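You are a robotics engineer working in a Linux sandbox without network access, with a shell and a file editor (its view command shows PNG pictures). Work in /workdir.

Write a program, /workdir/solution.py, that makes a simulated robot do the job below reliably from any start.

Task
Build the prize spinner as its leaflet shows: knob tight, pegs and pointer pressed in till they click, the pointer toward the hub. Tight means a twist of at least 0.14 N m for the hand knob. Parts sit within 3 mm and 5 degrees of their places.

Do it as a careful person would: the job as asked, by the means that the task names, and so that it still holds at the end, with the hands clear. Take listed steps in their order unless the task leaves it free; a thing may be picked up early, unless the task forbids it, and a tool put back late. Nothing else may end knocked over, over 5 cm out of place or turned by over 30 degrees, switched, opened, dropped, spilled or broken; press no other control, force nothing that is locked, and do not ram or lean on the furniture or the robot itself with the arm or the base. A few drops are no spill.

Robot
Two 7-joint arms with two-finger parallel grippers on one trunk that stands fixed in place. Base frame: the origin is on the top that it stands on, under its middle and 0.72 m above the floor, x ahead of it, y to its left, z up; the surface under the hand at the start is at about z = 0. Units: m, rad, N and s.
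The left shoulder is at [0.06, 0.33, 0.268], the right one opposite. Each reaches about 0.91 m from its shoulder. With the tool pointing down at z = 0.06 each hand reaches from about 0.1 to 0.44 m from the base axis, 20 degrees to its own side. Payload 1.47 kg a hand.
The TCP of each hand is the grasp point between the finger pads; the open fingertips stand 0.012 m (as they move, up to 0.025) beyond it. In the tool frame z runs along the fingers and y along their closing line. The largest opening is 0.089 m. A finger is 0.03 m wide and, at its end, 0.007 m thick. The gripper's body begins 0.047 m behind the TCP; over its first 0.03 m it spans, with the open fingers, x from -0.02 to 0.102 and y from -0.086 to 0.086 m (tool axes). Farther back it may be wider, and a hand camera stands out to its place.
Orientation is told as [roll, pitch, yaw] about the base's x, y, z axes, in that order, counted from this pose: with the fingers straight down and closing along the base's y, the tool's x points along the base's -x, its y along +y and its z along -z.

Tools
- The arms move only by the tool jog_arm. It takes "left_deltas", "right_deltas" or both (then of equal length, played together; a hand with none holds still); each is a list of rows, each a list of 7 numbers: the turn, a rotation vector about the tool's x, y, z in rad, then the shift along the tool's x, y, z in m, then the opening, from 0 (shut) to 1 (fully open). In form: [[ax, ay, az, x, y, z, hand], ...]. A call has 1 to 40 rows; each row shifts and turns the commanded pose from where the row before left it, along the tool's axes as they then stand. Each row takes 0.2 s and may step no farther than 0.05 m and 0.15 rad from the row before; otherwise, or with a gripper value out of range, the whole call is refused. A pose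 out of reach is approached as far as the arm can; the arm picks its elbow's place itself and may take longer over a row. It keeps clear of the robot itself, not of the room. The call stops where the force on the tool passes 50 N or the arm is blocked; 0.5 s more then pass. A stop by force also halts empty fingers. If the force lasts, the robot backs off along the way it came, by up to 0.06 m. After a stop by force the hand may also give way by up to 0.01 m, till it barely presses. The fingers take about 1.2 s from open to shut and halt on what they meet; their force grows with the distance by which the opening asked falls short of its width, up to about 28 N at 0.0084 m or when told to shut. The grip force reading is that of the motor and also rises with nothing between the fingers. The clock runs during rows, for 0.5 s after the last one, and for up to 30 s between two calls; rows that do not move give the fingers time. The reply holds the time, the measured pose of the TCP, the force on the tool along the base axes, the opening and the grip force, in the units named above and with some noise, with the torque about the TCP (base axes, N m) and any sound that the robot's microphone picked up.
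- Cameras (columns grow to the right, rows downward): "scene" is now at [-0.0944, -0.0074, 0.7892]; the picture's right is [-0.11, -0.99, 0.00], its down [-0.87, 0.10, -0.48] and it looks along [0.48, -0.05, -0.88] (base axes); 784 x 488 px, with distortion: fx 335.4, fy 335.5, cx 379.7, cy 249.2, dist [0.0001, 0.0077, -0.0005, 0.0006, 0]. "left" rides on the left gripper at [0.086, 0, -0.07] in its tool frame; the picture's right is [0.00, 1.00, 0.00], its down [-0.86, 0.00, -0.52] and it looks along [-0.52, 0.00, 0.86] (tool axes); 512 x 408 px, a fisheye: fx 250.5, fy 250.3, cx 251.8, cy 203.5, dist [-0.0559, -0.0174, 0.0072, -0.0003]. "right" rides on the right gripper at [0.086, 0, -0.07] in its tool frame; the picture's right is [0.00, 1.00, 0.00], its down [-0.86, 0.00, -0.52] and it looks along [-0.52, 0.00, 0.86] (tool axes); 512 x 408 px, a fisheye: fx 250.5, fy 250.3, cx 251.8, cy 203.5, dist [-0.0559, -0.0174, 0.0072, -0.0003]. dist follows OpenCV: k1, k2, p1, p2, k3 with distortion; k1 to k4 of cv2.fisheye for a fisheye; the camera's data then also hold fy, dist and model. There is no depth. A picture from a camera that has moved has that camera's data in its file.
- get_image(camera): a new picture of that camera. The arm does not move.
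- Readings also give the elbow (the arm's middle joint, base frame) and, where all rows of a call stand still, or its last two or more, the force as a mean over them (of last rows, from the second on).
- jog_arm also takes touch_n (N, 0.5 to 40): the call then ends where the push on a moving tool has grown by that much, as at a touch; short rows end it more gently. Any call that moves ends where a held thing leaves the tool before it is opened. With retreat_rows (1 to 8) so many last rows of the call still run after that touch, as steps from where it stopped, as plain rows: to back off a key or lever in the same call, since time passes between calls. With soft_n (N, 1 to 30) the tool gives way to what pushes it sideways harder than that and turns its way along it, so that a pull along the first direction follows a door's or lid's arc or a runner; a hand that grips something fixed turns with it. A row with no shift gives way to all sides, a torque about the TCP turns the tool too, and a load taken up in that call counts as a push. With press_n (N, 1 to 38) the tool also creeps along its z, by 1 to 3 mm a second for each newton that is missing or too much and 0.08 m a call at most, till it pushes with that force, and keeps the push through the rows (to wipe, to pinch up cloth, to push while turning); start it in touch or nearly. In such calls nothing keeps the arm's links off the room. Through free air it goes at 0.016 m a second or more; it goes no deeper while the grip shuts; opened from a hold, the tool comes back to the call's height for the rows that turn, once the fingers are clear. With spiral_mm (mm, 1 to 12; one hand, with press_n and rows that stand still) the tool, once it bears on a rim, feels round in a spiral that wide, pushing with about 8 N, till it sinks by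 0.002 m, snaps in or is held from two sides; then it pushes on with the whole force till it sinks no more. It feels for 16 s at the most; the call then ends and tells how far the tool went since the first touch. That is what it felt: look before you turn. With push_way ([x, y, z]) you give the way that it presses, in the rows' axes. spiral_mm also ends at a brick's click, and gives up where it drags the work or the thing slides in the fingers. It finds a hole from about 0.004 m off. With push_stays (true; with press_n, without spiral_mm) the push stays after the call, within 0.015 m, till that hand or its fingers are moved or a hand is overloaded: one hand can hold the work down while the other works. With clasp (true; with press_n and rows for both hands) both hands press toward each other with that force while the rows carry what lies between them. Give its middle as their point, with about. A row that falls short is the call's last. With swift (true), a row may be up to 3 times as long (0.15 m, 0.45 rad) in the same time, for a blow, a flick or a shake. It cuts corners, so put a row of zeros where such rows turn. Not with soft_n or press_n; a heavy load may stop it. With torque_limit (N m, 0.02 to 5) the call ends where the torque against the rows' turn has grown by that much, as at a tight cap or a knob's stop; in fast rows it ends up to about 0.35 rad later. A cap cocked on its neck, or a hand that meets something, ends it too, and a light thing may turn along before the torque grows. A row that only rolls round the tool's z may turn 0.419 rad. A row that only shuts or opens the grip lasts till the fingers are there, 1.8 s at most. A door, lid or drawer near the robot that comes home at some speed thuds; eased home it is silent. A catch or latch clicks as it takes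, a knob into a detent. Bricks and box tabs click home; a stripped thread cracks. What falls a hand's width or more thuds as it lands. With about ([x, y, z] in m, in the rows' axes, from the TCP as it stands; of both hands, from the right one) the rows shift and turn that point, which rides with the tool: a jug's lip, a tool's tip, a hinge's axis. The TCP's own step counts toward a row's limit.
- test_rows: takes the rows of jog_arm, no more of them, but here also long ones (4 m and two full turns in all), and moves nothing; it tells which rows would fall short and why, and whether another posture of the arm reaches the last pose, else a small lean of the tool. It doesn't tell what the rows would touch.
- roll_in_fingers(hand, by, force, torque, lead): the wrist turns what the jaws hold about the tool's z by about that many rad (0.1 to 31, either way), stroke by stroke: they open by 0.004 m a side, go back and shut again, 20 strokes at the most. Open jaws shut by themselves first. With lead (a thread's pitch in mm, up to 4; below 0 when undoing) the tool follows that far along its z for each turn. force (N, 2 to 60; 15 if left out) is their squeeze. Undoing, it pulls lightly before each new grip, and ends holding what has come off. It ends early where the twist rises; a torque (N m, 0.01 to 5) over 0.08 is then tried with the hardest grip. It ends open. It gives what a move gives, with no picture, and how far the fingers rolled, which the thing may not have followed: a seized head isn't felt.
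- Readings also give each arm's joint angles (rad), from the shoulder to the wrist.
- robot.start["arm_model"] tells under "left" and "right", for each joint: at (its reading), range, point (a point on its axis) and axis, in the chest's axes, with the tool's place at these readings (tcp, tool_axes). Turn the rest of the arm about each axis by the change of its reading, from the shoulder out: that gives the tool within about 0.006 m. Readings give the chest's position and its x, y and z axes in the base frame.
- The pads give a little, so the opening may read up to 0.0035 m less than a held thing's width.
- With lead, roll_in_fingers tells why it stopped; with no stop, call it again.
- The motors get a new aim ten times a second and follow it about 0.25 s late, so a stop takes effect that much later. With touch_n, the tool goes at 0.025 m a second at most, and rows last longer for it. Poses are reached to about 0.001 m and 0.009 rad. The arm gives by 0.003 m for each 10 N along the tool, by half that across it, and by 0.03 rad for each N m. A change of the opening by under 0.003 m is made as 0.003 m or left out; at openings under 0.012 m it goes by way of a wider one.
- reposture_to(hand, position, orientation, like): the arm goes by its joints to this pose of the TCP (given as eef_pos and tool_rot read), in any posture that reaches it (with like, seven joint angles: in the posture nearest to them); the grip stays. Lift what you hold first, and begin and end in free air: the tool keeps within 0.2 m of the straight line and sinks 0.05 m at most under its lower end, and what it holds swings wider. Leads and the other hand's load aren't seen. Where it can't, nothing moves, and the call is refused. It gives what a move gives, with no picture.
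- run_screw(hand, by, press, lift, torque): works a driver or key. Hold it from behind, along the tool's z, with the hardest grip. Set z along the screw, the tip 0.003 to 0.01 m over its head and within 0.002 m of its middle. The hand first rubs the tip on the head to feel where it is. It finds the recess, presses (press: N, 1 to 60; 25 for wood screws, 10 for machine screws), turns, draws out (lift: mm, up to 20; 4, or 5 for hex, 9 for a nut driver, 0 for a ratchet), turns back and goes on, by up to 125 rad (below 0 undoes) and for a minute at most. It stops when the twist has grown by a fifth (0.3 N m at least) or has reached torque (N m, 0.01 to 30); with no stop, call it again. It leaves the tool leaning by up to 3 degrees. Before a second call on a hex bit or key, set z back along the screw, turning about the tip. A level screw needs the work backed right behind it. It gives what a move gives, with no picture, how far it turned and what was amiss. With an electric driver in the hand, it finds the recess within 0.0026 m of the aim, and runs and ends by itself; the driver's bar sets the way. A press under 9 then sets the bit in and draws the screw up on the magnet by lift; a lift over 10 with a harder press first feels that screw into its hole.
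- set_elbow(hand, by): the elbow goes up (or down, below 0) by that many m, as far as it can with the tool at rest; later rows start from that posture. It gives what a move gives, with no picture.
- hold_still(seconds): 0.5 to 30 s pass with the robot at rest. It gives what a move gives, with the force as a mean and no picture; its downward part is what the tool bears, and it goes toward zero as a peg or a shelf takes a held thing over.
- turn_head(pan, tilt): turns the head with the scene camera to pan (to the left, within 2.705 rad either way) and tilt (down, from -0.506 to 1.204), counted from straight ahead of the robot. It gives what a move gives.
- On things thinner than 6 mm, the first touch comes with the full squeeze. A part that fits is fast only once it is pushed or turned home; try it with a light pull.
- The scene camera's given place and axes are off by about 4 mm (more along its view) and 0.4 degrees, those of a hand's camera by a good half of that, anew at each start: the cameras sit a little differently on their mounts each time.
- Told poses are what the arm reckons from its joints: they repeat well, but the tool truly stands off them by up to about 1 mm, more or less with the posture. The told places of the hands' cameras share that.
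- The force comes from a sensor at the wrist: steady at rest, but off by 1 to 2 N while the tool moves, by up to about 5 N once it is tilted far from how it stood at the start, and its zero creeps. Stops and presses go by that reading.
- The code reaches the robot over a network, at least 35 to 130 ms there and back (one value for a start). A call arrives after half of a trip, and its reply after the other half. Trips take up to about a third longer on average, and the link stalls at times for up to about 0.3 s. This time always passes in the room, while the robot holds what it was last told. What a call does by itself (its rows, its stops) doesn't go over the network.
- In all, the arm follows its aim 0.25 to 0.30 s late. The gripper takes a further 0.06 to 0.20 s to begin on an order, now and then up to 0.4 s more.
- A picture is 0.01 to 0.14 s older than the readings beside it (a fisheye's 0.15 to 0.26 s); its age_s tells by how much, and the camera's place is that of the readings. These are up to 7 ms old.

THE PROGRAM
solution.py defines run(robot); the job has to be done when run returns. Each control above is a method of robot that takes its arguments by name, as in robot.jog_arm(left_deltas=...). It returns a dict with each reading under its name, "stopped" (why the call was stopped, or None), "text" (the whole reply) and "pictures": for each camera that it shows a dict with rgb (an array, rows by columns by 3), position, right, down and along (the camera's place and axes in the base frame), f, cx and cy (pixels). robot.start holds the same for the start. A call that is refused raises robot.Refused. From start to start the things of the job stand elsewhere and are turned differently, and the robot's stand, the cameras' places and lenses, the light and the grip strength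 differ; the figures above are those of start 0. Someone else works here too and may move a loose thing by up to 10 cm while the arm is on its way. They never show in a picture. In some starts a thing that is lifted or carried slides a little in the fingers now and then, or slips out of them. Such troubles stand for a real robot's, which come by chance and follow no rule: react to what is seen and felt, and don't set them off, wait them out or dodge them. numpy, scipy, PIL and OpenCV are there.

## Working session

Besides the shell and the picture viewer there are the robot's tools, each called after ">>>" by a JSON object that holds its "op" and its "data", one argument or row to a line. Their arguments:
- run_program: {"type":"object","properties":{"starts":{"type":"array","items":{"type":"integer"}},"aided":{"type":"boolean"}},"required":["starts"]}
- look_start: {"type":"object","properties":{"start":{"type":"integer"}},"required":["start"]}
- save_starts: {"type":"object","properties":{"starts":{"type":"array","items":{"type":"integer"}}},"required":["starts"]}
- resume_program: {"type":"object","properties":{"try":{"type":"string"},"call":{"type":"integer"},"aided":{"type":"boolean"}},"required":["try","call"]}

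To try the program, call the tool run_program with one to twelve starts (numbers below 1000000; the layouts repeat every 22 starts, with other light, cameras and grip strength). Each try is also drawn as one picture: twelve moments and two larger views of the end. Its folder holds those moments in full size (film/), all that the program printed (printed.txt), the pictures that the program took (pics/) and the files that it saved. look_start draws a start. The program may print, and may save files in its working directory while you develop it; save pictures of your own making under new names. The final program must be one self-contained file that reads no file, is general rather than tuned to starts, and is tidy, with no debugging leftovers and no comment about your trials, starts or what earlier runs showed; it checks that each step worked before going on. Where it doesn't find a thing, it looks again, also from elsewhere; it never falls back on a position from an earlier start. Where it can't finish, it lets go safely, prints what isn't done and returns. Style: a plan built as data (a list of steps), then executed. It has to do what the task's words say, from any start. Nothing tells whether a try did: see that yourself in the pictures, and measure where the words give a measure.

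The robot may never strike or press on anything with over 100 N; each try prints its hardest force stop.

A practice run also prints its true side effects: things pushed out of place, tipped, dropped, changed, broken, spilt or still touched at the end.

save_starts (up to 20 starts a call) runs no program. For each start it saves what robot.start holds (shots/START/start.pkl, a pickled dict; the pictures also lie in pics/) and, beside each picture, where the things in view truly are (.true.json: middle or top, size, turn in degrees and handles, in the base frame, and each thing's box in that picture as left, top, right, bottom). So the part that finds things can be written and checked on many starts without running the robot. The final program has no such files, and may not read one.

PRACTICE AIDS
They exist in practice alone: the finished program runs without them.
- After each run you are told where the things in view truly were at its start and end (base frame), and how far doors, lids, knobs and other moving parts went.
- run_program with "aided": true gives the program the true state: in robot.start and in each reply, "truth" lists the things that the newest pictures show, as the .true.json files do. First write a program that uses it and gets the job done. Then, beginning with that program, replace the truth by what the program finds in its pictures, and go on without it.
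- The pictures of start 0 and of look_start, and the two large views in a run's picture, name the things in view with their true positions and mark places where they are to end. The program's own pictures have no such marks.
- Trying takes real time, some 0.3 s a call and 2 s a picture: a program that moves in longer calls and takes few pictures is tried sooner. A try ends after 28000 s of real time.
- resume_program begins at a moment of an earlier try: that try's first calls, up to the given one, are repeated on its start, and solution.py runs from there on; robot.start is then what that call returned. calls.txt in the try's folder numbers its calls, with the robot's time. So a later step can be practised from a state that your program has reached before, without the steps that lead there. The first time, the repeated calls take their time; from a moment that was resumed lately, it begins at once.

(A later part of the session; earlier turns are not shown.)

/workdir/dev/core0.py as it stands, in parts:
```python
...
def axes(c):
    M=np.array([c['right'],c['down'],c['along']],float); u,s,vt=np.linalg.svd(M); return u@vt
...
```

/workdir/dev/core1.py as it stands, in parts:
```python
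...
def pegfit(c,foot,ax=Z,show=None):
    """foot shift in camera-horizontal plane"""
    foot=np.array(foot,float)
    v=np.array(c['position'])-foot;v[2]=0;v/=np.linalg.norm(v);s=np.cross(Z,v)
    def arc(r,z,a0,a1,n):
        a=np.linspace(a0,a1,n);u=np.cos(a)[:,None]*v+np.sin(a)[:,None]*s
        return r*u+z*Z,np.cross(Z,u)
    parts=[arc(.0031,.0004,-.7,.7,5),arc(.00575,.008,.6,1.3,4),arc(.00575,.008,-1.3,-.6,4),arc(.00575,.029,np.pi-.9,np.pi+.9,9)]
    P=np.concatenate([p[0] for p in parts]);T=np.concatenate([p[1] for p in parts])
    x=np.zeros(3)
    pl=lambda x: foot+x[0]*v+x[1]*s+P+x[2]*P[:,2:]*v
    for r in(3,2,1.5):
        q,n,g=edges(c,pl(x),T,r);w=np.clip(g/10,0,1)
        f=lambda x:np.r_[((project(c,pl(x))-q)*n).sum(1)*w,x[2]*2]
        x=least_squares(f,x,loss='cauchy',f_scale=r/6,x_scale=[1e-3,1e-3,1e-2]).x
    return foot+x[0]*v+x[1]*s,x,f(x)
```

```bash
mkdir -p /workdir/src && cd /workdir && cat > src/a_geometry.py <<'E'
"""Builds the prize spinner with two arms, guided by the hand cameras.

The steps are listed in PLAN at the end of the file.  Units: m, rad, N, s.
"""
import math
import time
from dataclasses import dataclass, field

import cv2
import numpy as np
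from scipy.ndimage import gaussian_filter1d
from scipy.optimize import least_squares
from scipy.spatial.transform import Rotation

MM = 0.001
X, Y, UP = np.eye(3)
TOOL_DOWN = np.diag([-1.0, 1.0, -1.0])


class Trouble(Exception):
    """A step cannot be carried on."""


# ------------------------------------------------------------------ geometry

def turn(vector):
    return Rotation.from_rotvec(vector).as_matrix()


def turn_vector(matrix):
    return Rotation.from_matrix(matrix).as_rotvec()


def unit(vector):
    return vector / (np.linalg.norm(vector, axis=-1, keepdims=True) + 1e-12)


def level(vector):
    return vector * [1, 1, 0]


def heading(angle):
    return np.array([math.cos(angle), math.sin(angle), 0.0])


def bearing(vector):
    return math.atan2(vector[1], vector[0])


def wrap(angle, period=2 * math.pi):
    return (angle + period / 2) % period - period / 2


def swing(a, b):
    """The shortest turn from direction a to direction b."""
    axis = np.cross(a, b)
    return turn(unit(axis) * math.atan2(np.linalg.norm(axis), np.dot(a, b)))


def downward(yaw, lean=0.0):
    """Tool axes with the fingers down; lean tips them about their closing line."""
    return turn(UP * yaw) @ turn(Y * lean) @ TOOL_DOWN


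@dataclass
class Pose:
    at: np.ndarray
    axes: np.ndarray = field(default_factory=lambda: np.eye(3))

    def __matmul__(self, other):
        return Pose(self.place(other.at), self.axes @ other.axes)

    def place(self, points):
        return points @ self.axes.T + self.at

    def inverse(self):
        return Pose(-self.at @ self.axes, self.axes.T)

    def shifted(self, by):
        return Pose(self.at + by, self.axes)

    def nudged(self, change):
        """Shifted by change[:3] and turned by change[3:] along its own axes."""
        return self @ Pose(change[:3], turn(change[3:]))

    @property
    def yaw(self):
        return bearing((swing(self.axes[:, 2], UP) @ self.axes)[:, 0])

    @property
    def tilt(self):
        return math.acos(np.clip(self.axes[2, 2], -1, 1))


# -------------------------------------------------------------------- shapes

def circle(radius, count=24, middle=(0, 0)):
    """A polygon whose sides touch the circle."""
    angles = np.arange(count) * 2 * math.pi / count
    return np.c_[np.cos(angles), np.sin(angles)] * radius / math.cos(math.pi / count) + middle


def rectangle(x0, x1, y0, y1):
    return np.array([[x0, y0], [x1, y0], [x1, y1], [x0, y1]], float)


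def trace(corners, z, spacing=3.0, closed=True):
    """Points and tangents (rows of six) along a level polygon given in mm."""
    corners = np.c_[corners, np.full(len(corners), z)]
    ends = np.roll(corners, -1, 0) if closed else corners[1:]
    rows = []
    for a, b in zip(corners, ends):
        count = max(1, round(np.linalg.norm(b - a) / spacing))
        rows += [np.r_[(a + (b - a) * (i + 0.5) / count) * MM, unit(b - a)] for i in range(count)]
    return np.array(rows)


class Prism:
    """An upright convex solid; its corners (anticlockwise) and heights are in mm."""

    def __init__(self, corners, low, high, spacing=3.0):
        self.top = trace(corners, high, spacing)
        self.rims = np.r_[self.top, trace(corners, low, spacing)]
        self.corners = np.c_[corners, np.zeros(len(corners))] * MM
        self.sides = unit(np.cross(np.roll(self.corners, -1, 0) - self.corners, UP))
        self.normals = np.r_[self.sides, [UP, -UP]]
        self.limits = np.r_[(self.sides * self.corners).sum(1), high * MM, -low * MM]
        count = max(1, round((high - low) / spacing))
        self.heights = (low + (high - low) * (np.arange(count) + 0.5) / count) * MM

    def edges(self, eye):
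        """Its rims, and the upright edges that bound it as seen from eye."""
        facing = ((eye - self.corners) * self.sides).sum(1) > 0
        uprights = [np.r_[corner + UP * z, UP]
                    for corner in self.corners[facing != np.roll(facing, 1)] for z in self.heights]
        return np.r_[self.rims, np.reshape(uprights, (-1, 6))]

    def hides(self, points, eye, margin):
        outside = points @ self.normals.T - self.limits - margin
        rate = (eye - points) @ self.normals.T + 1e-12
        crossing = -outside / rate
        enters = np.where(rate < 0, crossing, 0).max(1)
        leaves = np.where(rate > 0, crossing, 1).min(1)
        return np.maximum(enters, 0) < np.minimum(leaves, 1)


class Shape:
    """Solids, and marks (rims of holes, printed lines) on their upper faces."""

    def __init__(self, solids, marks=(), plain=()):
        self.solids = list(solids) + list(plain)
        self.outlined = solids
        self.marks = np.concatenate([np.zeros((0, 6)), *marks])

    def hides(self, points, eye, margin):
        return np.any([solid.hides(points, eye, margin) for solid in self.solids], axis=0)

    def edges(self, eye):
        """Points and tangents of the edges that show from eye, in its own axes."""
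        edges = np.concatenate([self.marks] + [solid.edges(eye) for solid in self.outlined])
        return edges[~self.hides(edges[:, :3], eye, -0.15 * MM)]


def finger_shape(width):
    half = width / MM / 2
    sections = ((half + 0.8, half + 9, -20, 25), (half + 0.8, half + 14, -20, 8), (half + 1, half + 38, -60, -17))
    return Shape([Prism(rectangle(-15, 15, *sorted((side * inner, side * outer))), low, high, 100)
                  for side in (-1, 1) for inner, outer, low, high in sections])

E
cat > src/b_seeing.py <<'E'

# -------------------------------------------------------------------- seeing

class View:
    """One picture of a hand's fisheye camera, with the hand's own fingers as a blind spot."""

    LAST_ROW = 335
    WIDEST_ANGLE = 0.98

    def __init__(self, picture, tool, width, mount):
        self.image = picture["rgb"].astype(np.float32)
        self.focal = np.array([picture["f"], picture["fy"]])
        self.centre = np.array([picture["cx"], picture["cy"]])
        self.distortion = np.r_[picture["dist"][:4][::-1], 1]
        u, _, vt = np.linalg.svd(np.array([picture["right"], picture["down"], picture["along"]]).T)
        self.told = Pose(np.array(picture["position"], float), u @ vt)
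        self.camera = self.told.nudged(mount)
        self.tool = tool
        self.blinds = [(finger_shape(width), tool)]

    def project(self, points, camera=None):
        camera = camera or self.camera
        local = (points - camera.at) @ camera.axes
        across = np.hypot(local[..., 0], local[..., 1]) + 1e-12
        angle = np.arctan2(across, local[..., 2])
        spread = angle * np.polyval(self.distortion, np.minimum(angle, 1.3) ** 2) / across
        return local[..., :2] * spread[..., None] * self.focal + self.centre

    def frames(self, points):
        pixels = self.project(points)
        ahead = unit(points - self.camera.at) @ self.camera.axes[:, 2]
        return ((ahead > math.cos(self.WIDEST_ANGLE)) & (pixels > 5).all(-1)
                & (pixels < [self.image.shape[1] - 6, self.LAST_ROW]).all(-1))

    def shows(self, points, blinds=()):
        shown = self.frames(points)
        for shape, pose in [*self.blinds, *blinds]:
            back = pose.inverse()
            shown &= ~shape.hides(back.place(points), back.place(self.camera.at), 0.8 * MM)
        return shown

    def sample(self, pixels):
        pixels = pixels.astype(np.float32)
        return cv2.remap(self.image, pixels[..., 0], pixels[..., 1], cv2.INTER_CUBIC)

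    def match(self, shape, pose, reach, blinds=()):
        """Pairs the shape's visible edges with picture edges up to reach pixels away."""
        edges = shape.edges(pose.inverse().place(self.camera.at))
        edges = edges[self.shows(pose.place(edges[:, :3]), blinds)]
        if not len(edges):
            return Matches(self, np.zeros((0, 3)), *np.zeros((2, 0, 2)), np.zeros(0))
        pixels = self.project(pose.place(edges[:, :3]))
        along = unit(self.project(pose.place(edges[:, :3] + 0.1 * MM * edges[:, 3:])) - pixels)
        across = along[:, ::-1] * [1, -1]
        steps = np.arange(-reach - 2, reach + 2.01, 0.25)
        line = pixels[:, None] + steps[:, None] * across[:, None]
        profile = sum(self.sample(line + side * along[:, None]) for side in (-0.8, 0, 0.8)) / 3
        slope = 4 * np.linalg.norm(gaussian_filter1d(profile, 2.5, axis=1, order=1), axis=2)
        before, peak, after = slope[:, :-2], slope[:, 1:-1], slope[:, 2:]
        steps = steps[1:-1]
        is_peak = (peak >= before) & (peak > after) & (abs(steps) <= reach)
        merit = is_peak * peak * np.exp(-0.5 * (steps / (0.7 * reach)) ** 2)
        best = np.arange(len(edges)), merit.argmax(1)
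        bend = np.minimum(before[best] - 2 * peak[best] + after[best], -1e-6)
        offset = steps[best[1]] + 0.25 * np.clip(0.5 * (before[best] - after[best]) / bend, -1, 1)
        contrast = is_peak[best] * peak[best] / (4 + 0.06 * profile.mean((1, 2)))
        return Matches(self, edges[:, :3], pixels + offset[:, None] * across, across, np.clip(contrast, 0, 1) ** 2)


@dataclass
class Matches:
    view: View
    points: np.ndarray
    pixels: np.ndarray
    across: np.ndarray
    weights: np.ndarray

    def misses(self, pose, camera=None):
        return ((self.view.project(pose.place(self.points), camera) - self.pixels) * self.across).sum(1)


@dataclass
class Sighting:
    pose: Pose
    support: float      # share of the visible edges that the picture confirms
    count: int          # number of visible edge points


def solve(misses, weights, spread, scale):
    """Robust least squares for a change whose parts are expected to lie within spread."""
    spread = np.asarray(spread, float)
    free = np.flatnonzero(spread)
    change = np.zeros(len(spread))
    for _ in range(4):
        now = misses(change)
        slopes = np.array([misses(change + 1e-6 * np.eye(len(spread))[i]) - now for i in free]).T / 1e-6
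        trust = weights / (1 + (now / scale) ** 2) / scale ** 2
        normal = slopes.T @ (slopes * trust[:, None]) + np.diag(spread[free] ** -2)
        change[free] -= np.linalg.solve(normal, slopes.T @ (trust * now) + change[free] / spread[free] ** 2)
    return change


def fit(views, shape, guess, spread, reach=5, blinds=()):
    """Moves the shape from guess until its edges lie on those in the views."""
    pose = guess
    for limit in [r for r in (12, 8, 5, 3, 2) if r <= reach] + [1.5, 1.5]:
        found = [view.match(shape, pose, limit, blinds) for view in views]
        weights = np.concatenate([m.weights for m in found])
        if len(weights) < 6:
            return Sighting(guess, 0.0, len(weights))
        done = np.r_[(guess.inverse() @ pose).at, turn_vector(guess.axes.T @ pose.axes)]
        pose = guess.nudged(settle(found, guess, done, spread, limit / 4))
    misses = np.concatenate([m.misses(pose) for m in found])
    return Sighting(pose, float(np.mean((abs(misses) < 0.9) * np.sqrt(weights))), len(weights))

E
echo
```

```text
(no output)
```

```bash
cd /workdir && python - <<'E'
s=open('src/b_seeing.py').read()
i=s.index('def solve(')
s=s[:i]+'''def solve(misses, weights, change, spread, scale):
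    """Improves change by robust least squares; its parts are expected to lie within spread."""
    spread = np.asarray(spread, float)
    free = np.flatnonzero(spread)
    change = change.copy()
    for _ in range(3):
        now = misses(change)
        slopes = np.array([misses(change + 1e-6 * np.eye(len(spread))[i]) - now for i in free]).T / 1e-6
        trust = weights / (scale ** 2 + now ** 2)
        normal = slopes.T @ (slopes * trust[:, None]) + np.diag(spread[free] ** -2)
        change[free] -= np.linalg.solve(normal, slopes.T @ (trust * now) + change[free] / spread[free] ** 2)
    return change


def fit(views, shape, guess, spread, reach=5, blinds=()):
    """Moves the shape from guess until its edges lie on those in the views."""
    def misses(change):
        return np.concatenate([matches.misses(guess.nudged(change)) for matches in found])

    change = np.zeros(6)
    for limit in [r for r in (12, 8, 5, 3, 2) if r <= reach] + [1.5, 1.5]:
        found = [view.match(shape, guess.nudged(change), limit, blinds) for view in views]
        weights = np.concatenate([matches.weights for matches in found])
        if len(weights) < 6:
            return Sighting(guess, 0.0, len(weights))
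        change = solve(misses, weights, change, spread, limit / 4)
    support = np.mean((abs(misses(change)) < 0.9) * np.sqrt(weights))
    return Sighting(guess.nudged(change), float(support), len(weights))

'''
open('src/b_seeing.py','w').write(s)
E
cat > src/d_hands.py <<'E'

# --------------------------------------------------------------------- hands

FULL_WIDTH = 0.0888
FINGERTIP = 0.0247      # how far the fingertips stand beyond the TCP
TRAVEL_HEIGHT = 0.2


class Hand:
    """One arm.  It keeps track of the pose that was commanded, as rows build on that."""

    def __init__(self, robot, side):
        self.robot, self.side = robot, side
        self.sign = 1 if side == "left" else -1
        self.shoulder = np.array([0.06, 0.33 * self.sign, 0.268])
        self.mount = np.zeros(6)
        self.read(robot.start)
        self.opening = self.width
        self.aim = self.tool

    def read(self, reply):
        side = self.side
        rotation = Rotation.from_euler("xyz", reply[side + "_tool_rot"]).as_matrix()
        self.tool = Pose(np.array(reply[side + "_eef_pos"]), rotation @ TOOL_DOWN)
        self.force = np.array(reply[side + "_ft_force"])
        self.torque = np.array(reply[side + "_wrist_torque"])
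        self.width = reply[side + "_width"]
        self.joints = reply[side + "_joint angles"]
        self.stopped = reply["stopped"]
        self.text = reply["text"]

    def outward(self, point):
        return bearing(point - self.shoulder)

    def twist(self, pose, near=math.pi):
        """How far the wrist is wound at this pose; it reaches from about 0.3 to 5.9."""
        yaw = Pose(pose.at, pose.axes @ TOOL_DOWN).yaw
        return near + wrap(yaw - self.outward(pose.at) - near)

    def path(self, goal, step):
        """Poses on a straight line to goal, turning the way that the wrist can go."""
        start = self.aim
        twist_from = self.twist(start, math.pi + self.sign * self.joints[6])
        small = np.linalg.norm(turn_vector(start.axes.T @ goal.axes)) < 0.2
        twist_to = self.twist(goal, twist_from if small else math.pi)
        lean_from, lean_to = (turn_vector(swing(-UP, pose.axes[:, 2])) for pose in (start, goal))
        count = max(1, math.ceil(np.linalg.norm(goal.at - start.at) / step))
        while True:
            poses = []
            for share in np.linspace(0, 1, count + 1):
                at = start.at + share * (goal.at - start.at)
                yaw = self.outward(at) + twist_from + share * (twist_to - twist_from)
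                poses.append(Pose(at, turn(lean_from + share * (lean_to - lean_from)) @ downward(yaw)))
            if all(np.linalg.norm(turn_vector(a.axes.T @ b.axes)) < 0.145 for a, b in zip(poses, poses[1:])):
                return poses[1:]
            count += 1

    def jog(self, poses, **options):
        """Runs through the poses, one a row."""
        rows, before = [], self.aim
        for pose in poses:
            step = before.inverse() @ pose
            rows.append([*map(float, np.r_[turn_vector(step.axes), step.at]), min(1.0, self.opening / FULL_WIDTH)])
            before = pose
        for first in range(0, len(rows), 40):
            self.read(self.robot.jog_arm(**{self.side + "_deltas": rows[first:first + 40]}, **options))
            if self.stopped:
                break
        self.aim = self.tool if self.stopped or "press_n" in options else poses[-1]

    def move(self, goal, step=0.04, opening=None):
        """Goes to goal through free air and makes sure that it got there."""
        if opening is not None:
            self.opening = opening
        for _ in range(3):
            self.jog(self.path(goal, step))
            if self.stopped:
                raise Trouble(f"the {self.side} arm was stopped: {self.stopped}")
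            error = self.tool.at - goal.at
            error_turn = turn_vector(self.tool.axes @ goal.axes.T)
            if np.linalg.norm(error) < 1.8 * MM and np.linalg.norm(error_turn) < 0.015:
                self.aim = Pose(goal.at + 0.25 * error, turn(0.25 * error_turn) @ goal.axes)
                return
            self.aim = self.tool
        raise Trouble(f"the {self.side} hand cannot reach {np.round(goal.at, 3)}")

    def travel(self, goal, opening=None):
        """Goes up, across and down to goal."""
        height = max(TRAVEL_HEIGHT, goal.at[2])
        if np.linalg.norm(level(goal.at - self.aim.at)) > 0.02 and self.aim.at[2] < height - 0.03:
            self.move(self.aim.shifted(UP * (height - self.aim.at[2])))
        if opening is not None:
            self.opening = opening
        if self.aim.at[2] > goal.at[2] + 0.02:
            self.move(goal.shifted(UP * (min(height, self.aim.at[2]) - goal.at[2])))
        self.move(goal)

    def grip(self, opening):
        self.opening = opening
        self.jog([self.aim])

    def look(self):
        time.sleep(0.3)
        picture = self.robot.get_image(camera=self.side)["pictures"][self.side]
        return View(picture, self.tool, self.width, self.mount)

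E
cat > dev/dbg.py <<'E'

# ---- development only
import pickle
np.set_printoptions(precision=4, suppress=True, linewidth=200)
class Spy:
    def __init__(s, robot):
        s.r = robot; s.start = robot.start; s.Refused = robot.Refused; s.last = robot.start; s.n = 0; s.calls = 0; s.truth = robot.start.get('truth', [])
    def __getattr__(s, name):
        def call(**kw):
            rep = getattr(s.r, name)(**kw); s.calls += 1
            if 'truth' in rep: s.truth = rep['truth']
            if name == 'get_image':
                cam = kw['camera']; p = rep['pictures'][cam]
                pickle.dump((p, {k: v for k, v in s.last.items() if k not in ('pictures', 'truth', 'arm_model')}, rep.get('truth')), open(f'look{s.n:03d}_{cam}.pkl', 'wb'))
                s.n += 1
            elif name != 'test_rows':
                s.last = rep
                ex = [l for l in rep['text'].split('\n') if not l.startswith(('t:', 'left_', 'right_', 'chest', 'head pan', 'left joints', 'right joints'))]
                ex = [l for l in ex if 'changed by as much as was asked' not in l]
                if ex: print('   ~', s.calls, name, [e[:260] for e in ex])
            return rep
        return call
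E
cat src/a_geometry.py src/b_seeing.py src/d_hands.py dev/dbg.py > solution.py && cat >> solution.py <<'E'
def run(robot):
    robot=Spy(robot); L=Hand(robot,'left'); R=Hand(robot,'right')
    def at(h,p,yaw,lean=0,op=None):
        h.travel(Pose(np.array(p,float),downward(yaw,lean)),op); h.look()
    at(L,[.38,.25,.22],.3)
    at(L,[.30,.28,.17],.3,.2)
    at(L,[.24,.32,.09],.4,.2,.056)
    at(L,[.24,.25,.09],.0,.2,.05)
    at(L,[.42,.27,.13],.3,0,.07)
    at(L,[.34,-.06,.2],0,0,FULL_WIDTH)
    at(L,[.29,-.08,.16],0,.2)
    at(L,[.33,.2,.22],.2)
    at(R,[.35,-.31,.2],.5,0)
    at(R,[.28,-.31,.16],np.pi,0)
    at(R,[.36,-.40,.085],np.pi,0,.05)
    at(R,[.36,-.32,.09],np.pi,0,.056)
    at(R,[.28,-.29,.09],.6,.2,.03)
    at(R,[.23,-.34,.09],.35,.2,.03)
    at(R,[.36,-.245,.125],np.pi,0,.045)
    at(R,[.32,-.2,.17],1.6,-.3,FULL_WIDTH)
    print(robot.last['t'])
    R.grip(0); print(robot.last['right_grip_force']); L.grip(0); print(robot.last['left_grip_force'])
E
```

```text
(no output)
```

>>> {"op": "run_program", "data": {
  "starts": [0,1,2,3,4,5,6,7,8,9,10,11],
  "aided": true
}}

```text
start 0: the program ran to its end; ended at 72 s after 58 calls; force stops 0; side effects: none; picture: runs/019_start0/film.png
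truly, at the start (base frame, m): spinner plinth middle [0.304, -0.084, 0.055], turned -91.0 degrees; axle collar middle [0.233, 0.322, 0.019], turned -91.0 degrees; thrust bearing middle [0.232, 0.247, 0.017], turned -91.0 degrees; thick washer middle [0.366, -0.402, 0.022], turned -91.0 degrees; painted wheel middle [0.405, 0.268, 0.026], turned -91.0 degrees; wheel peg middle [0.222, -0.228, 0.029], turned -1.0 degrees; wheel peg middle [0.222, -0.286, 0.029], turned -1.0 degrees; wheel peg middle [0.221, -0.344, 0.029], turned -1.0 degrees; wheel peg middle [0.221, -0.402, 0.029], turned -1.0 degrees; wheel peg middle [0.282, -0.228, 0.029], turned -1.0 degrees; wheel peg middle [0.282, -0.286, 0.029], turned -1.0 degrees; wheel peg middle [0.281, -0.344, 0.029], turned -1.0 degrees; wheel peg middle [0.281, -0.402, 0.029], turned -1.0 degrees; hand knob middle [0.367, -0.324, 0.023], turned -1.0 degrees; wheel pointer middle [0.366, -0.244, 0.046], turned -91.0 degrees; spinner board middle [0.344, -0.034, 0.013], turned -91.0 degrees
truly, at the end (base frame, m): spinner plinth middle [0.304, -0.084, 0.055], turned -91.0 degrees; axle collar middle [0.233, 0.322, 0.019], turned -91.0 degrees; thrust bearing middle [0.232, 0.247, 0.017], turned -91.0 degrees; thick washer middle [0.366, -0.402, 0.022], turned -91.0 degrees; painted wheel middle [0.405, 0.268, 0.026], turned -91.0 degrees; wheel peg middle [0.222, -0.228, 0.029], turned -1.0 degrees; wheel peg middle [0.222, -0.286, 0.029], turned -1.0 degrees; wheel peg middle [0.221, -0.344, 0.029], turned -1.0 degrees; wheel peg middle [0.221, -0.402, 0.029], turned -1.0 degrees; wheel peg middle [0.282, -0.228, 0.029], turned -1.0 degrees; wheel peg middle [0.282, -0.286, 0.029], turned -1.0 degrees; wheel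 peg middle [0.281, -0.344, 0.029], turned -1.0 degrees; wheel peg middle [0.281, -0.402, 0.029], turned -1.0 degrees; hand knob middle [0.367, -0.324, 0.023], turned -1.0 degrees; wheel pointer middle [0.366, -0.244, 0.046], turned -91.0 degrees; spinner board middle [0.344, -0.034, 0.013], turned -91.0 degrees
66.6
22.5
22.9

start 1: the program ran to its end; ended at 72 s after 58 calls; force stops 0; side effects: none; picture: runs/019_start1/film.png
truly, at the start (base frame, m): spinner plinth middle [0.296, -0.073, 0.055], turned -91.0 degrees; axle collar middle [0.229, 0.334, 0.019], turned -91.0 degrees; thrust bearing middle [0.227, 0.259, 0.017], turned -91.0 degrees; thick washer middle [0.354, -0.392, 0.022], turned -91.0 degrees; painted wheel middle [0.401, 0.278, 0.026], turned -91.0 degrees; wheel peg middle [0.213, -0.216, 0.029], turned -1.0 degrees; wheel peg middle [0.211, -0.274, 0.029], turned -1.0 degrees; wheel peg middle [0.21, -0.332, 0.029], turned -1.0 degrees; wheel peg middle [0.209, -0.39, 0.029], turned -1.0 degrees; wheel peg middle [0.273, -0.217, 0.029], turned -1.0 degrees; wheel peg middle [0.271, -0.275, 0.029], turned -1.0 degrees; wheel peg middle [0.27, -0.333, 0.029], turned -1.0 degrees; wheel peg middle [0.269, -0.391, 0.029], turned -1.0 degrees; hand knob middle [0.356, -0.314, 0.023], turned -1.0 degrees; wheel pointer middle [0.356, -0.234, 0.046], turned -91.0 degrees; spinner board middle [0.337, -0.024, 0.013], turned -91.0 degrees
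truly, at the end (base frame, m): spinner plinth middle [0.296, -0.073, 0.055], turned -91.0 degrees; axle collar middle [0.229, 0.334, 0.019], turned -91.0 degrees; thrust bearing middle [0.227, 0.259, 0.017], turned -91.0 degrees; thick washer middle [0.354, -0.392, 0.022], turned -91.0 degrees; painted wheel middle [0.401, 0.278, 0.026], turned -91.0 degrees; wheel peg middle [0.213, -0.216, 0.029], turned -1.0 degrees; wheel peg middle [0.211, -0.274, 0.029], turned -1.0 degrees; wheel peg middle [0.21, -0.332, 0.029], turned -1.0 degrees; wheel peg middle [0.209, -0.39, 0.029], turned -1.0 degrees; wheel peg middle [0.273, -0.217, 0.029], turned -1.0 degrees; wheel peg middle [0.271, -0.275, 0.029], turned -1.0 degrees; wheel peg middle [0.27, -0.333, 0.029], turned -1.0 degrees; wheel peg middle [0.269, -0.391, 0.029], turned -1.0 degrees; hand knob middle [0.356, -0.314, 0.023], turned -1.0 degrees; wheel pointer middle [0.356, -0.234, 0.046], turned -91.0 degrees; spinner board middle [0.337, -0.024, 0.013], turned -91.0 degrees
67.8
18.7
22.9

start 2: the program ran to its end; ended at 72 s after 59 calls; force stops 0; side effects: none; picture: runs/019_start2/film.png
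truly, at the start (base frame, m): spinner plinth middle [0.323, -0.092, 0.055], turned -90.0 degrees; axle collar middle [0.249, 0.313, 0.019], turned -90.0 degrees; thrust bearing middle [0.249, 0.238, 0.017], turned -90.0 degrees; thick washer middle [0.388, -0.41, 0.022], turned -90.0 degrees; painted wheel middle [0.422, 0.261, 0.026], turned -90.0 degrees; wheel peg middle [0.243, -0.237, 0.029], turned 0.0 degrees; wheel peg middle [0.243, -0.295, 0.029], turned 0.0 degrees; wheel peg middle [0.243, -0.353, 0.029], turned 0.0 degrees; wheel peg middle [0.243, -0.411, 0.029], turned 0.0 degrees; wheel peg middle [0.303, -0.237, 0.029], turned 0.0 degrees; wheel peg middle [0.303, -0.295, 0.029], turned 0.0 degrees; wheel peg middle [0.303, -0.353, 0.029], turned 0.0 degrees; wheel peg middle [0.303, -0.411, 0.029], turned 0.0 degrees; hand knob middle [0.388, -0.332, 0.023], turned 0.0 degrees; wheel pointer middle [0.387, -0.252, 0.046], turned -90.0 degrees; spinner board middle [0.364, -0.042, 0.013], turned -90.0 degrees
truly, at the end (base frame, m): spinner plinth middle [0.323, -0.092, 0.055], turned -90.0 degrees; axle collar middle [0.249, 0.313, 0.019], turned -90.0 degrees; thrust bearing middle [0.249, 0.238, 0.017], turned -90.0 degrees; thick washer middle [0.388, -0.41, 0.022], turned -90.0 degrees; painted wheel middle [0.422, 0.261, 0.026], turned -90.0 degrees; wheel peg middle [0.243, -0.237, 0.029], turned 0.0 degrees; wheel peg middle [0.243, -0.295, 0.029], turned 0.0 degrees; wheel peg middle [0.243, -0.353, 0.029], turned 0.0 degrees; wheel peg middle [0.243, -0.411, 0.029], turned 0.0 degrees; wheel peg middle [0.303, -0.237, 0.029], turned 0.0 degrees; wheel peg middle [0.303, -0.295, 0.029], turned 0.0 degrees; wheel peg middle [0.303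, -0.353, 0.029], turned 0.0 degrees; wheel peg middle [0.303, -0.411, 0.029], turned 0.0 degrees; hand knob middle [0.388, -0.332, 0.023], turned 0.0 degrees; wheel pointer middle [0.387, -0.252, 0.046], turned -90.0 degrees; spinner board middle [0.364, -0.042, 0.013], turned -90.0 degrees
67.8
20.5
22.8

start 3: the program ran to its end; ended at 72 s after 58 calls; force stops 0; side effects: none; picture: runs/019_start3/film.png
truly, at the start (base frame, m): spinner plinth middle [0.299, -0.072, 0.055], turned -91.0 degrees; axle collar middle [0.229, 0.334, 0.019], turned -91.0 degrees; thrust bearing middle [0.228, 0.259, 0.017], turned -91.0 degrees; thick washer middle [0.359, -0.391, 0.022], turned -91.0 degrees; painted wheel middle [0.402, 0.28, 0.026], turned -91.0 degrees; wheel peg middle [0.217, -0.216, 0.029], turned -1.0 degrees; wheel peg middle [0.216, -0.274, 0.029], turned -1.0 degrees; wheel peg middle [0.215, -0.332, 0.029], turned -1.0 degrees; wheel peg middle [0.214, -0.39, 0.029], turned -1.0 degrees; wheel peg middle [0.277, -0.217, 0.029], turned -1.0 degrees; wheel peg middle [0.276, -0.275, 0.029], turned -1.0 degrees; wheel peg middle [0.275, -0.333, 0.029], turned -1.0 degrees; wheel peg middle [0.274, -0.391, 0.029], turned -1.0 degrees; hand knob middle [0.36, -0.313, 0.023], turned -1.0 degrees; wheel pointer middle [0.36, -0.233, 0.046], turned -91.0 degrees; spinner board middle [0.339, -0.023, 0.013], turned -91.0 degrees
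truly, at the end (base frame, m): spinner plinth middle [0.299, -0.072, 0.055], turned -91.0 degrees; axle collar middle [0.229, 0.334, 0.019], turned -91.0 degrees; thrust bearing middle [0.228, 0.259, 0.017], turned -91.0 degrees; thick washer middle [0.359, -0.391, 0.022], turned -91.0 degrees; painted wheel middle [0.402, 0.28, 0.026], turned -91.0 degrees; wheel peg middle [0.217, -0.216, 0.029], turned -1.0 degrees; wheel peg middle [0.216, -0.274, 0.029], turned -1.0 degrees; wheel peg middle [0.215, -0.332, 0.029], turned -1.0 degrees; wheel peg middle [0.214, -0.39, 0.029], turned -1.0 degrees; wheel peg middle [0.277, -0.217, 0.029], turned -1.0 degrees; wheel peg middle [0.276, -0.275, 0.029], turned -1.0 degrees; wheel peg middle [0.275, -0.333, 0.029], turned -1.0 degrees; wheel peg middle [0.274, -0.391, 0.029], turned -1.0 degrees; hand knob middle [0.36, -0.313, 0.023], turned -1.0 degrees; wheel pointer middle [0.36, -0.233, 0.046], turned -91.0 degrees; spinner board middle [0.339, -0.023, 0.013], turned -91.0 degrees
67.3
17.9
22.7

start 4: the program ran to its end; ended at 73 s after 60 calls; force stops 0; side effects: none; picture: runs/019_start4/film.png
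truly, at the start (base frame, m): spinner plinth middle [0.322, -0.085, 0.055], turned -90.0 degrees; axle collar middle [0.246, 0.32, 0.019], turned -90.0 degrees; thrust bearing middle [0.246, 0.245, 0.017], turned -90.0 degrees; thick washer middle [0.388, -0.403, 0.022], turned -90.0 degrees; painted wheel middle [0.419, 0.268, 0.026], turned -90.0 degrees; wheel peg middle [0.242, -0.23, 0.029], turned 0.0 degrees; wheel peg middle [0.243, -0.288, 0.029], turned 0.0 degrees; wheel peg middle [0.243, -0.346, 0.029], turned 0.0 degrees; wheel peg middle [0.243, -0.404, 0.029], turned 0.0 degrees; wheel peg middle [0.302, -0.23, 0.029], turned 0.0 degrees; wheel peg middle [0.303, -0.288, 0.029], turned 0.0 degrees; wheel peg middle [0.303, -0.346, 0.029], turned 0.0 degrees; wheel peg middle [0.303, -0.404, 0.029], turned 0.0 degrees; hand knob middle [0.388, -0.325, 0.023], turned 0.0 degrees; wheel pointer middle [0.386, -0.245, 0.046], turned -90.0 degrees; spinner board middle [0.362, -0.035, 0.013], turned -90.0 degrees
truly, at the end (base frame, m): spinner plinth middle [0.322, -0.085, 0.055], turned -90.0 degrees; axle collar middle [0.246, 0.32, 0.019], turned -90.0 degrees; thrust bearing middle [0.246, 0.245, 0.017], turned -90.0 degrees; thick washer middle [0.388, -0.403, 0.022], turned -90.0 degrees; painted wheel middle [0.419, 0.268, 0.026], turned -90.0 degrees; wheel peg middle [0.242, -0.23, 0.029], turned 0.0 degrees; wheel peg middle [0.243, -0.288, 0.029], turned 0.0 degrees; wheel peg middle [0.243, -0.346, 0.029], turned 0.0 degrees; wheel peg middle [0.243, -0.404, 0.029], turned 0.0 degrees; wheel peg middle [0.302, -0.23, 0.029], turned 0.0 degrees; wheel peg middle [0.303, -0.288, 0.029], turned 0.0 degrees; wheel peg middle [0.303,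 -0.346, 0.029], turned 0.0 degrees; wheel peg middle [0.303, -0.404, 0.029], turned 0.0 degrees; hand knob middle [0.388, -0.325, 0.023], turned 0.0 degrees; wheel pointer middle [0.386, -0.245, 0.046], turned -90.0 degrees; spinner board middle [0.362, -0.035, 0.013], turned -90.0 degrees
68.9
22.6
21.1

start 5: the program ran to its end; ended at 72 s after 58 calls; force stops 0; side effects: none; picture: runs/019_start5/film.png
truly, at the start (base frame, m): spinner plinth middle [0.302, -0.073, 0.055], turned -88.0 degrees; axle collar middle [0.21, 0.328, 0.019], turned -88.0 degrees; thrust bearing middle [0.213, 0.253, 0.017], turned -88.0 degrees; thick washer middle [0.38, -0.388, 0.022], turned -88.0 degrees; painted wheel middle [0.385, 0.283, 0.026], turned -88.0 degrees; wheel peg middle [0.228, -0.222, 0.029], turned 2.0 degrees; wheel peg middle [0.231, -0.28, 0.029], turned 2.0 degrees; wheel peg middle [0.233, -0.338, 0.029], turned 2.0 degrees; wheel peg middle [0.236, -0.396, 0.029], turned 2.0 degrees; wheel peg middle [0.288, -0.219, 0.029], turned 2.0 degrees; wheel peg middle [0.291, -0.277, 0.029], turned 2.0 degrees; wheel peg middle [0.293, -0.335, 0.029], turned 2.0 degrees; wheel peg middle [0.296, -0.393, 0.029], turned 2.0 degrees; hand knob middle [0.377, -0.31, 0.023], turned 2.0 degrees; wheel pointer middle [0.372, -0.231, 0.046], turned -88.0 degrees; spinner board middle [0.34, -0.022, 0.013], turned -88.0 degrees
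truly, at the end (base frame, m): spinner plinth middle [0.302, -0.073, 0.055], turned -88.0 degrees; axle collar middle [0.21, 0.328, 0.019], turned -88.0 degrees; thrust bearing middle [0.213, 0.253, 0.017], turned -88.0 degrees; thick washer middle [0.38, -0.388, 0.022], turned -88.0 degrees; painted wheel middle [0.385, 0.283, 0.026], turned -88.0 degrees; wheel peg middle [0.228, -0.222, 0.029], turned 2.0 degrees; wheel peg middle [0.231, -0.28, 0.029], turned 2.0 degrees; wheel peg middle [0.233, -0.338, 0.029], turned 2.0 degrees; wheel peg middle [0.236, -0.396, 0.029], turned 2.0 degrees; wheel peg middle [0.288, -0.219, 0.029], turned 2.0 degrees; wheel peg middle [0.291, -0.277, 0.029], turned 2.0 degrees; wheel peg middle [0.293, -0.335, 0.029], turned 2.0 degrees; wheel peg middle [0.296, -0.393, 0.029], turned 2.0 degrees; hand knob middle [0.377, -0.31, 0.023], turned 2.0 degrees; wheel pointer middle [0.372, -0.231, 0.046], turned -88.0 degrees; spinner board middle [0.34, -0.022, 0.013], turned -88.0 degrees
67.9
22.2
22.6

start 6: the program ran to its end; ended at 74 s after 60 calls; force stops 0; side effects: none; picture: runs/019_start6/film.png
truly, at the start (base frame, m): spinner plinth middle [0.318, -0.094, 0.055], turned -90.0 degrees; axle collar middle [0.24, 0.31, 0.019], turned -90.0 degrees; thrust bearing middle [0.241, 0.235, 0.017], turned -90.0 degrees; thick washer middle [0.384, -0.412, 0.022], turned -90.0 degrees; painted wheel middle [0.414, 0.259, 0.026], turned -90.0 degrees; wheel peg middle [0.238, -0.24, 0.029], turned 0.0 degrees; wheel peg middle [0.239, -0.298, 0.029], turned 0.0 degrees; wheel peg middle [0.239, -0.356, 0.029], turned 0.0 degrees; wheel peg middle [0.239, -0.414, 0.029], turned 0.0 degrees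; wheel peg middle [0.298, -0.24, 0.029], turned 0.0 degrees; wheel peg middle [0.299, -0.298, 0.029], turned 0.0 degrees; wheel peg middle [0.299, -0.356, 0.029], turned 0.0 degrees; wheel peg middle [0.299, -0.414, 0.029], turned 0.0 degrees; hand knob middle [0.384, -0.334, 0.023], turned 0.0 degrees; wheel pointer middle [0.382, -0.254, 0.046], turned -90.0 degrees; spinner board middle [0.357, -0.044, 0.013], turned -90.0 degrees
truly, at the end (base frame, m): spinner plinth middle [0.318, -0.094, 0.055], turned -90.0 degrees; axle collar middle [0.24, 0.31, 0.019], turned -90.0 degrees; thrust bearing middle [0.241, 0.235, 0.017], turned -90.0 degrees; thick washer middle [0.384, -0.412, 0.022], turned -90.0 degrees; painted wheel middle [0.414, 0.259, 0.026], turned -90.0 degrees; wheel peg middle [0.238, -0.24, 0.029], turned 0.0 degrees; wheel peg middle [0.239, -0.298, 0.029], turned 0.0 degrees; wheel peg middle [0.239, -0.356, 0.029], turned 0.0 degrees; wheel peg middle [0.239, -0.414, 0.029], turned 0.0 degrees; wheel peg middle [0.298, -0.24, 0.029], turned 0.0 degrees; wheel peg middle [0.299, -0.298, 0.029], turned 0.0 degrees; wheel peg middle [0.299, -0.356, 0.029], turned 0.0 degrees; wheel peg middle [0.299, -0.414, 0.029], turned 0.0 degrees; hand knob middle [0.384, -0.334, 0.023], turned 0.0 degrees; wheel pointer middle [0.382, -0.254, 0.046], turned -90.0 degrees; spinner board middle [0.357, -0.044, 0.013], turned -90.0 degrees
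69.9
20.3
23.0

start 7: the program ran to its end; ended at 74 s after 59 calls; force stops 0; side effects: none; picture: runs/019_start7/film.png
truly, at the start (base frame, m): spinner plinth middle [0.305, -0.073, 0.055], turned -92.0 degrees; axle collar middle [0.241, 0.334, 0.019], turned -92.0 degrees; thrust bearing middle [0.239, 0.259, 0.017], turned -92.0 degrees; thick washer middle [0.361, -0.392, 0.022], turned -92.0 degrees; painted wheel middle [0.412, 0.277, 0.026], turned -92.0 degrees; wheel peg middle [0.221, -0.216, 0.029], turned -2.0 degrees; wheel peg middle [0.22, -0.274, 0.029], turned -2.0 degrees; wheel peg middle [0.218, -0.332, 0.029], turned -2.0 degrees; wheel peg middle [0.216, -0.39, 0.029], turned -2.0 degrees; wheel peg middle [0.281, -0.217, 0.029], turned -2.0 degrees; wheel peg middle [0.28, -0.275, 0.029], turned -2.0 degrees; wheel peg middle [0.278, -0.333, 0.029], turned -2.0 degrees; wheel peg middle [0.276, -0.391, 0.029], turned -2.0 degrees; hand knob middle [0.363, -0.314, 0.023], turned -2.0 degrees; wheel pointer middle [0.364, -0.234, 0.046], turned -92.0 degrees; spinner board middle [0.346, -0.024, 0.013], turned -92.0 degrees
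truly, at the end (base frame, m): spinner plinth middle [0.305, -0.073, 0.055], turned -92.0 degrees; axle collar middle [0.241, 0.334, 0.019], turned -92.0 degrees; thrust bearing middle [0.239, 0.259, 0.017], turned -92.0 degrees; thick washer middle [0.361, -0.392, 0.022], turned -92.0 degrees; painted wheel middle [0.412, 0.277, 0.026], turned -92.0 degrees; wheel peg middle [0.221, -0.216, 0.029], turned -2.0 degrees; wheel peg middle [0.22, -0.274, 0.029], turned -2.0 degrees; wheel peg middle [0.218, -0.332, 0.029], turned -2.0 degrees; wheel peg middle [0.216, -0.39, 0.029], turned -2.0 degrees; wheel peg middle [0.281, -0.217, 0.029], turned -2.0 degrees; wheel peg middle [0.28, -0.275, 0.029], turned -2.0 degrees; wheel peg middle [0.278, -0.333, 0.029], turned -2.0 degrees; wheel peg middle [0.276, -0.391, 0.029], turned -2.0 degrees; hand knob middle [0.363, -0.314, 0.023], turned -2.0 degrees; wheel pointer middle [0.364, -0.234, 0.046], turned -92.0 degrees; spinner board middle [0.346, -0.024, 0.013], turned -92.0 degrees
68.9
21.9
22.6

start 8: the program ran to its end; ended at 70 s after 59 calls; force stops 0; side effects: none; picture: runs/019_start8/film.png
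truly, at the start (base frame, m): spinner plinth middle [0.31, -0.084, 0.055], turned -90.0 degrees; axle collar middle [0.233, 0.32, 0.019], turned -90.0 degrees; thrust bearing middle [0.233, 0.245, 0.017], turned -90.0 degrees; thick washer middle [0.376, -0.402, 0.022], turned -90.0 degrees; painted wheel middle [0.406, 0.269, 0.026], turned -90.0 degrees; wheel peg middle [0.23, -0.23, 0.029], turned 0.0 degrees; wheel peg middle [0.231, -0.288, 0.029], turned 0.0 degrees; wheel peg middle [0.231, -0.346, 0.029], turned 0.0 degrees; wheel peg middle [0.231, -0.404, 0.029], turned 0.0 degrees; wheel peg middle [0.29, -0.23, 0.029], turned 0.0 degrees; wheel peg middle [0.291, -0.288, 0.029], turned 0.0 degrees; wheel peg middle [0.291, -0.346, 0.029], turned 0.0 degrees; wheel peg middle [0.291, -0.404, 0.029], turned 0.0 degrees; hand knob middle [0.376, -0.324, 0.023], turned 0.0 degrees; wheel pointer middle [0.374, -0.244, 0.046], turned -90.0 degrees; spinner board middle [0.35, -0.034, 0.013], turned -90.0 degrees
truly, at the end (base frame, m): spinner plinth middle [0.31, -0.084, 0.055], turned -90.0 degrees; axle collar middle [0.233, 0.32, 0.019], turned -90.0 degrees; thrust bearing middle [0.233, 0.245, 0.017], turned -90.0 degrees; thick washer middle [0.376, -0.402, 0.022], turned -90.0 degrees; painted wheel middle [0.406, 0.269, 0.026], turned -90.0 degrees; wheel peg middle [0.23, -0.23, 0.029], turned 0.0 degrees; wheel peg middle [0.231, -0.288, 0.029], turned 0.0 degrees; wheel peg middle [0.231, -0.346, 0.029], turned 0.0 degrees; wheel peg middle [0.231, -0.404, 0.029], turned 0.0 degrees; wheel peg middle [0.29, -0.23, 0.029], turned 0.0 degrees; wheel peg middle [0.291, -0.288, 0.029], turned 0.0 degrees; wheel peg middle [0.291, -0.346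, 0.029], turned 0.0 degrees; wheel peg middle [0.291, -0.404, 0.029], turned 0.0 degrees; hand knob middle [0.376, -0.324, 0.023], turned 0.0 degrees; wheel pointer middle [0.374, -0.244, 0.046], turned -90.0 degrees; spinner board middle [0.35, -0.034, 0.013], turned -90.0 degrees
65.5
22.4
22.6

start 9: the program ran to its end; ended at 72 s after 59 calls; force stops 0; side effects: none; picture: runs/019_start9/film.png
truly, at the start (base frame, m): spinner plinth middle [0.314, -0.082, 0.055], turned -90.0 degrees; axle collar middle [0.237, 0.323, 0.019], turned -90.0 degrees; thrust bearing middle [0.237, 0.248, 0.017], turned -90.0 degrees; thick washer middle [0.381, -0.4, 0.022], turned -90.0 degrees; painted wheel middle [0.41, 0.272, 0.026], turned -90.0 degrees; wheel peg middle [0.235, -0.227, 0.029], turned 0.0 degrees; wheel peg middle [0.236, -0.285, 0.029], turned 0.0 degrees; wheel peg middle [0.236, -0.343, 0.029], turned 0.0 degrees; wheel peg middle [0.236, -0.401, 0.029], turned 0.0 degrees; wheel peg middle [0.295, -0.227, 0.029], turned 0.0 degrees; wheel peg middle [0.296, -0.285, 0.029], turned 0.0 degrees; wheel peg middle [0.296, -0.343, 0.029], turned 0.0 degrees; wheel peg middle [0.296, -0.401, 0.029], turned 0.0 degrees; hand knob middle [0.381, -0.322, 0.023], turned 0.0 degrees; wheel pointer middle [0.379, -0.242, 0.046], turned -90.0 degrees; spinner board middle [0.354, -0.032, 0.013], turned -90.0 degrees
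truly, at the end (base frame, m): spinner plinth middle [0.314, -0.082, 0.055], turned -90.0 degrees; axle collar middle [0.237, 0.323, 0.019], turned -90.0 degrees; thrust bearing middle [0.237, 0.248, 0.017], turned -90.0 degrees; thick washer middle [0.381, -0.4, 0.022], turned -90.0 degrees; painted wheel middle [0.41, 0.272, 0.026], turned -90.0 degrees; wheel peg middle [0.235, -0.227, 0.029], turned 0.0 degrees; wheel peg middle [0.236, -0.285, 0.029], turned 0.0 degrees; wheel peg middle [0.236, -0.343, 0.029], turned 0.0 degrees; wheel peg middle [0.236, -0.401, 0.029], turned 0.0 degrees; wheel peg middle [0.295, -0.227, 0.029], turned 0.0 degrees; wheel peg middle [0.296, -0.285, 0.029], turned 0.0 degrees; wheel peg middle [0.296, -0.343, 0.029], turned 0.0 degrees; wheel peg middle [0.296, -0.401, 0.029], turned 0.0 degrees; hand knob middle [0.381, -0.322, 0.023], turned 0.0 degrees; wheel pointer middle [0.379, -0.242, 0.046], turned -90.0 degrees; spinner board middle [0.354, -0.032, 0.013], turned -90.0 degrees
68.0
18.3
18.4

start 10: the program ran to its end; ended at 74 s after 59 calls; force stops 0; side effects: none; picture: runs/019_start10/film.png
truly, at the start (base frame, m): spinner plinth middle [0.317, -0.091, 0.055], turned -91.0 degrees; axle collar middle [0.25, 0.315, 0.019], turned -91.0 degrees; thrust bearing middle [0.248, 0.24, 0.017], turned -91.0 degrees; thick washer middle [0.375, -0.41, 0.022], turned -91.0 degrees; painted wheel middle [0.421, 0.26, 0.026], turned -91.0 degrees; wheel peg middle [0.234, -0.235, 0.029], turned -1.0 degrees; wheel peg middle [0.233, -0.293, 0.029], turned -1.0 degrees; wheel peg middle [0.231, -0.351, 0.029], turned -1.0 degrees; wheel peg middle [0.23, -0.409, 0.029], turned -1.0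 degrees; wheel peg middle [0.294, -0.236, 0.029], turned -1.0 degrees; wheel peg middle [0.293, -0.294, 0.029], turned -1.0 degrees; wheel peg middle [0.291, -0.352, 0.029], turned -1.0 degrees; wheel peg middle [0.29, -0.41, 0.029], turned -1.0 degrees; hand knob middle [0.377, -0.332, 0.023], turned -1.0 degrees; wheel pointer middle [0.377, -0.252, 0.046], turned -91.0 degrees; spinner board middle [0.358, -0.042, 0.013], turned -91.0 degrees
truly, at the end (base frame, m): spinner plinth middle [0.317, -0.091, 0.055], turned -91.0 degrees; axle collar middle [0.25, 0.315, 0.019], turned -91.0 degrees; thrust bearing middle [0.248, 0.24, 0.017], turned -91.0 degrees; thick washer middle [0.375, -0.41, 0.022], turned -91.0 degrees; painted wheel middle [0.421, 0.26, 0.026], turned -91.0 degrees; wheel peg middle [0.234, -0.235, 0.029], turned -1.0 degrees; wheel peg middle [0.233, -0.293, 0.029], turned -1.0 degrees; wheel peg middle [0.231, -0.351, 0.029], turned -1.0 degrees; wheel peg middle [0.23, -0.409, 0.029], turned -1.0 degrees; wheel peg middle [0.294, -0.236, 0.029], turned -1.0 degrees; wheel peg middle [0.293, -0.294, 0.029], turned -1.0 degrees; wheel peg middle [0.291, -0.352, 0.029], turned -1.0 degrees; wheel peg middle [0.29, -0.41, 0.029], turned -1.0 degrees; hand knob middle [0.377, -0.332, 0.023], turned -1.0 degrees; wheel pointer middle [0.377, -0.252, 0.046], turned -91.0 degrees; spinner board middle [0.358, -0.042, 0.013], turned -91.0 degrees
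69.3
17.5
21.8

start 11: the program ran to its end; ended at 73 s after 58 calls; force stops 0; side effects: none; picture: runs/019_start11/film.png
truly, at the start (base frame, m): spinner plinth middle [0.309, -0.078, 0.055], turned -87.0 degrees; axle collar middle [0.213, 0.323, 0.019], turned -87.0 degrees; thrust bearing middle [0.216, 0.248, 0.017], turned -87.0 degrees; thick washer middle [0.39, -0.392, 0.022], turned -87.0 degrees; painted wheel middle [0.388, 0.28, 0.026], turned -87.0 degrees; wheel peg middle [0.236, -0.227, 0.029], turned 3.0 degrees; wheel peg middle [0.239, -0.285, 0.029], turned 3.0 degrees; wheel peg middle [0.242, -0.343, 0.029], turned 3.0 degrees; wheel peg middle [0.245, -0.4, 0.029], turned 3.0 degrees; wheel peg middle [0.296, -0.224, 0.029], turned 3.0 degrees; wheel peg middle [0.299, -0.282, 0.029], turned 3.0 degrees; wheel peg middle [0.302, -0.339, 0.029], turned 3.0 degrees; wheel peg middle [0.305, -0.397, 0.029], turned 3.0 degrees; hand knob middle [0.386, -0.314, 0.023], turned 3.0 degrees; wheel pointer middle [0.38, -0.234, 0.046], turned -87.0 degrees; spinner board middle [0.346, -0.026, 0.013], turned -87.0 degrees
truly, at the end (base frame, m): spinner plinth middle [0.309, -0.078, 0.055], turned -87.0 degrees; axle collar middle [0.213, 0.323, 0.019], turned -87.0 degrees; thrust bearing middle [0.216, 0.248, 0.017], turned -87.0 degrees; thick washer middle [0.39, -0.392, 0.022], turned -87.0 degrees; painted wheel middle [0.388, 0.28, 0.026], turned -87.0 degrees; wheel peg middle [0.236, -0.227, 0.029], turned 3.0 degrees; wheel peg middle [0.239, -0.285, 0.029], turned 3.0 degrees; wheel peg middle [0.242, -0.343, 0.029], turned 3.0 degrees; wheel peg middle [0.245, -0.4, 0.029], turned 3.0 degrees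; wheel peg middle [0.296, -0.224, 0.029], turned 3.0 degrees; wheel peg middle [0.299, -0.282, 0.029], turned 3.0 degrees; wheel peg middle [0.302, -0.339, 0.029], turned 3.0 degrees; wheel peg middle [0.305, -0.397, 0.029], turned 3.0 degrees; hand knob middle [0.386, -0.314, 0.023], turned 3.0 degrees; wheel pointer middle [0.38, -0.234, 0.046], turned -87.0 degrees; spinner board middle [0.346, -0.026, 0.013], turned -87.0 degrees
68.5
20.4
20.1
```

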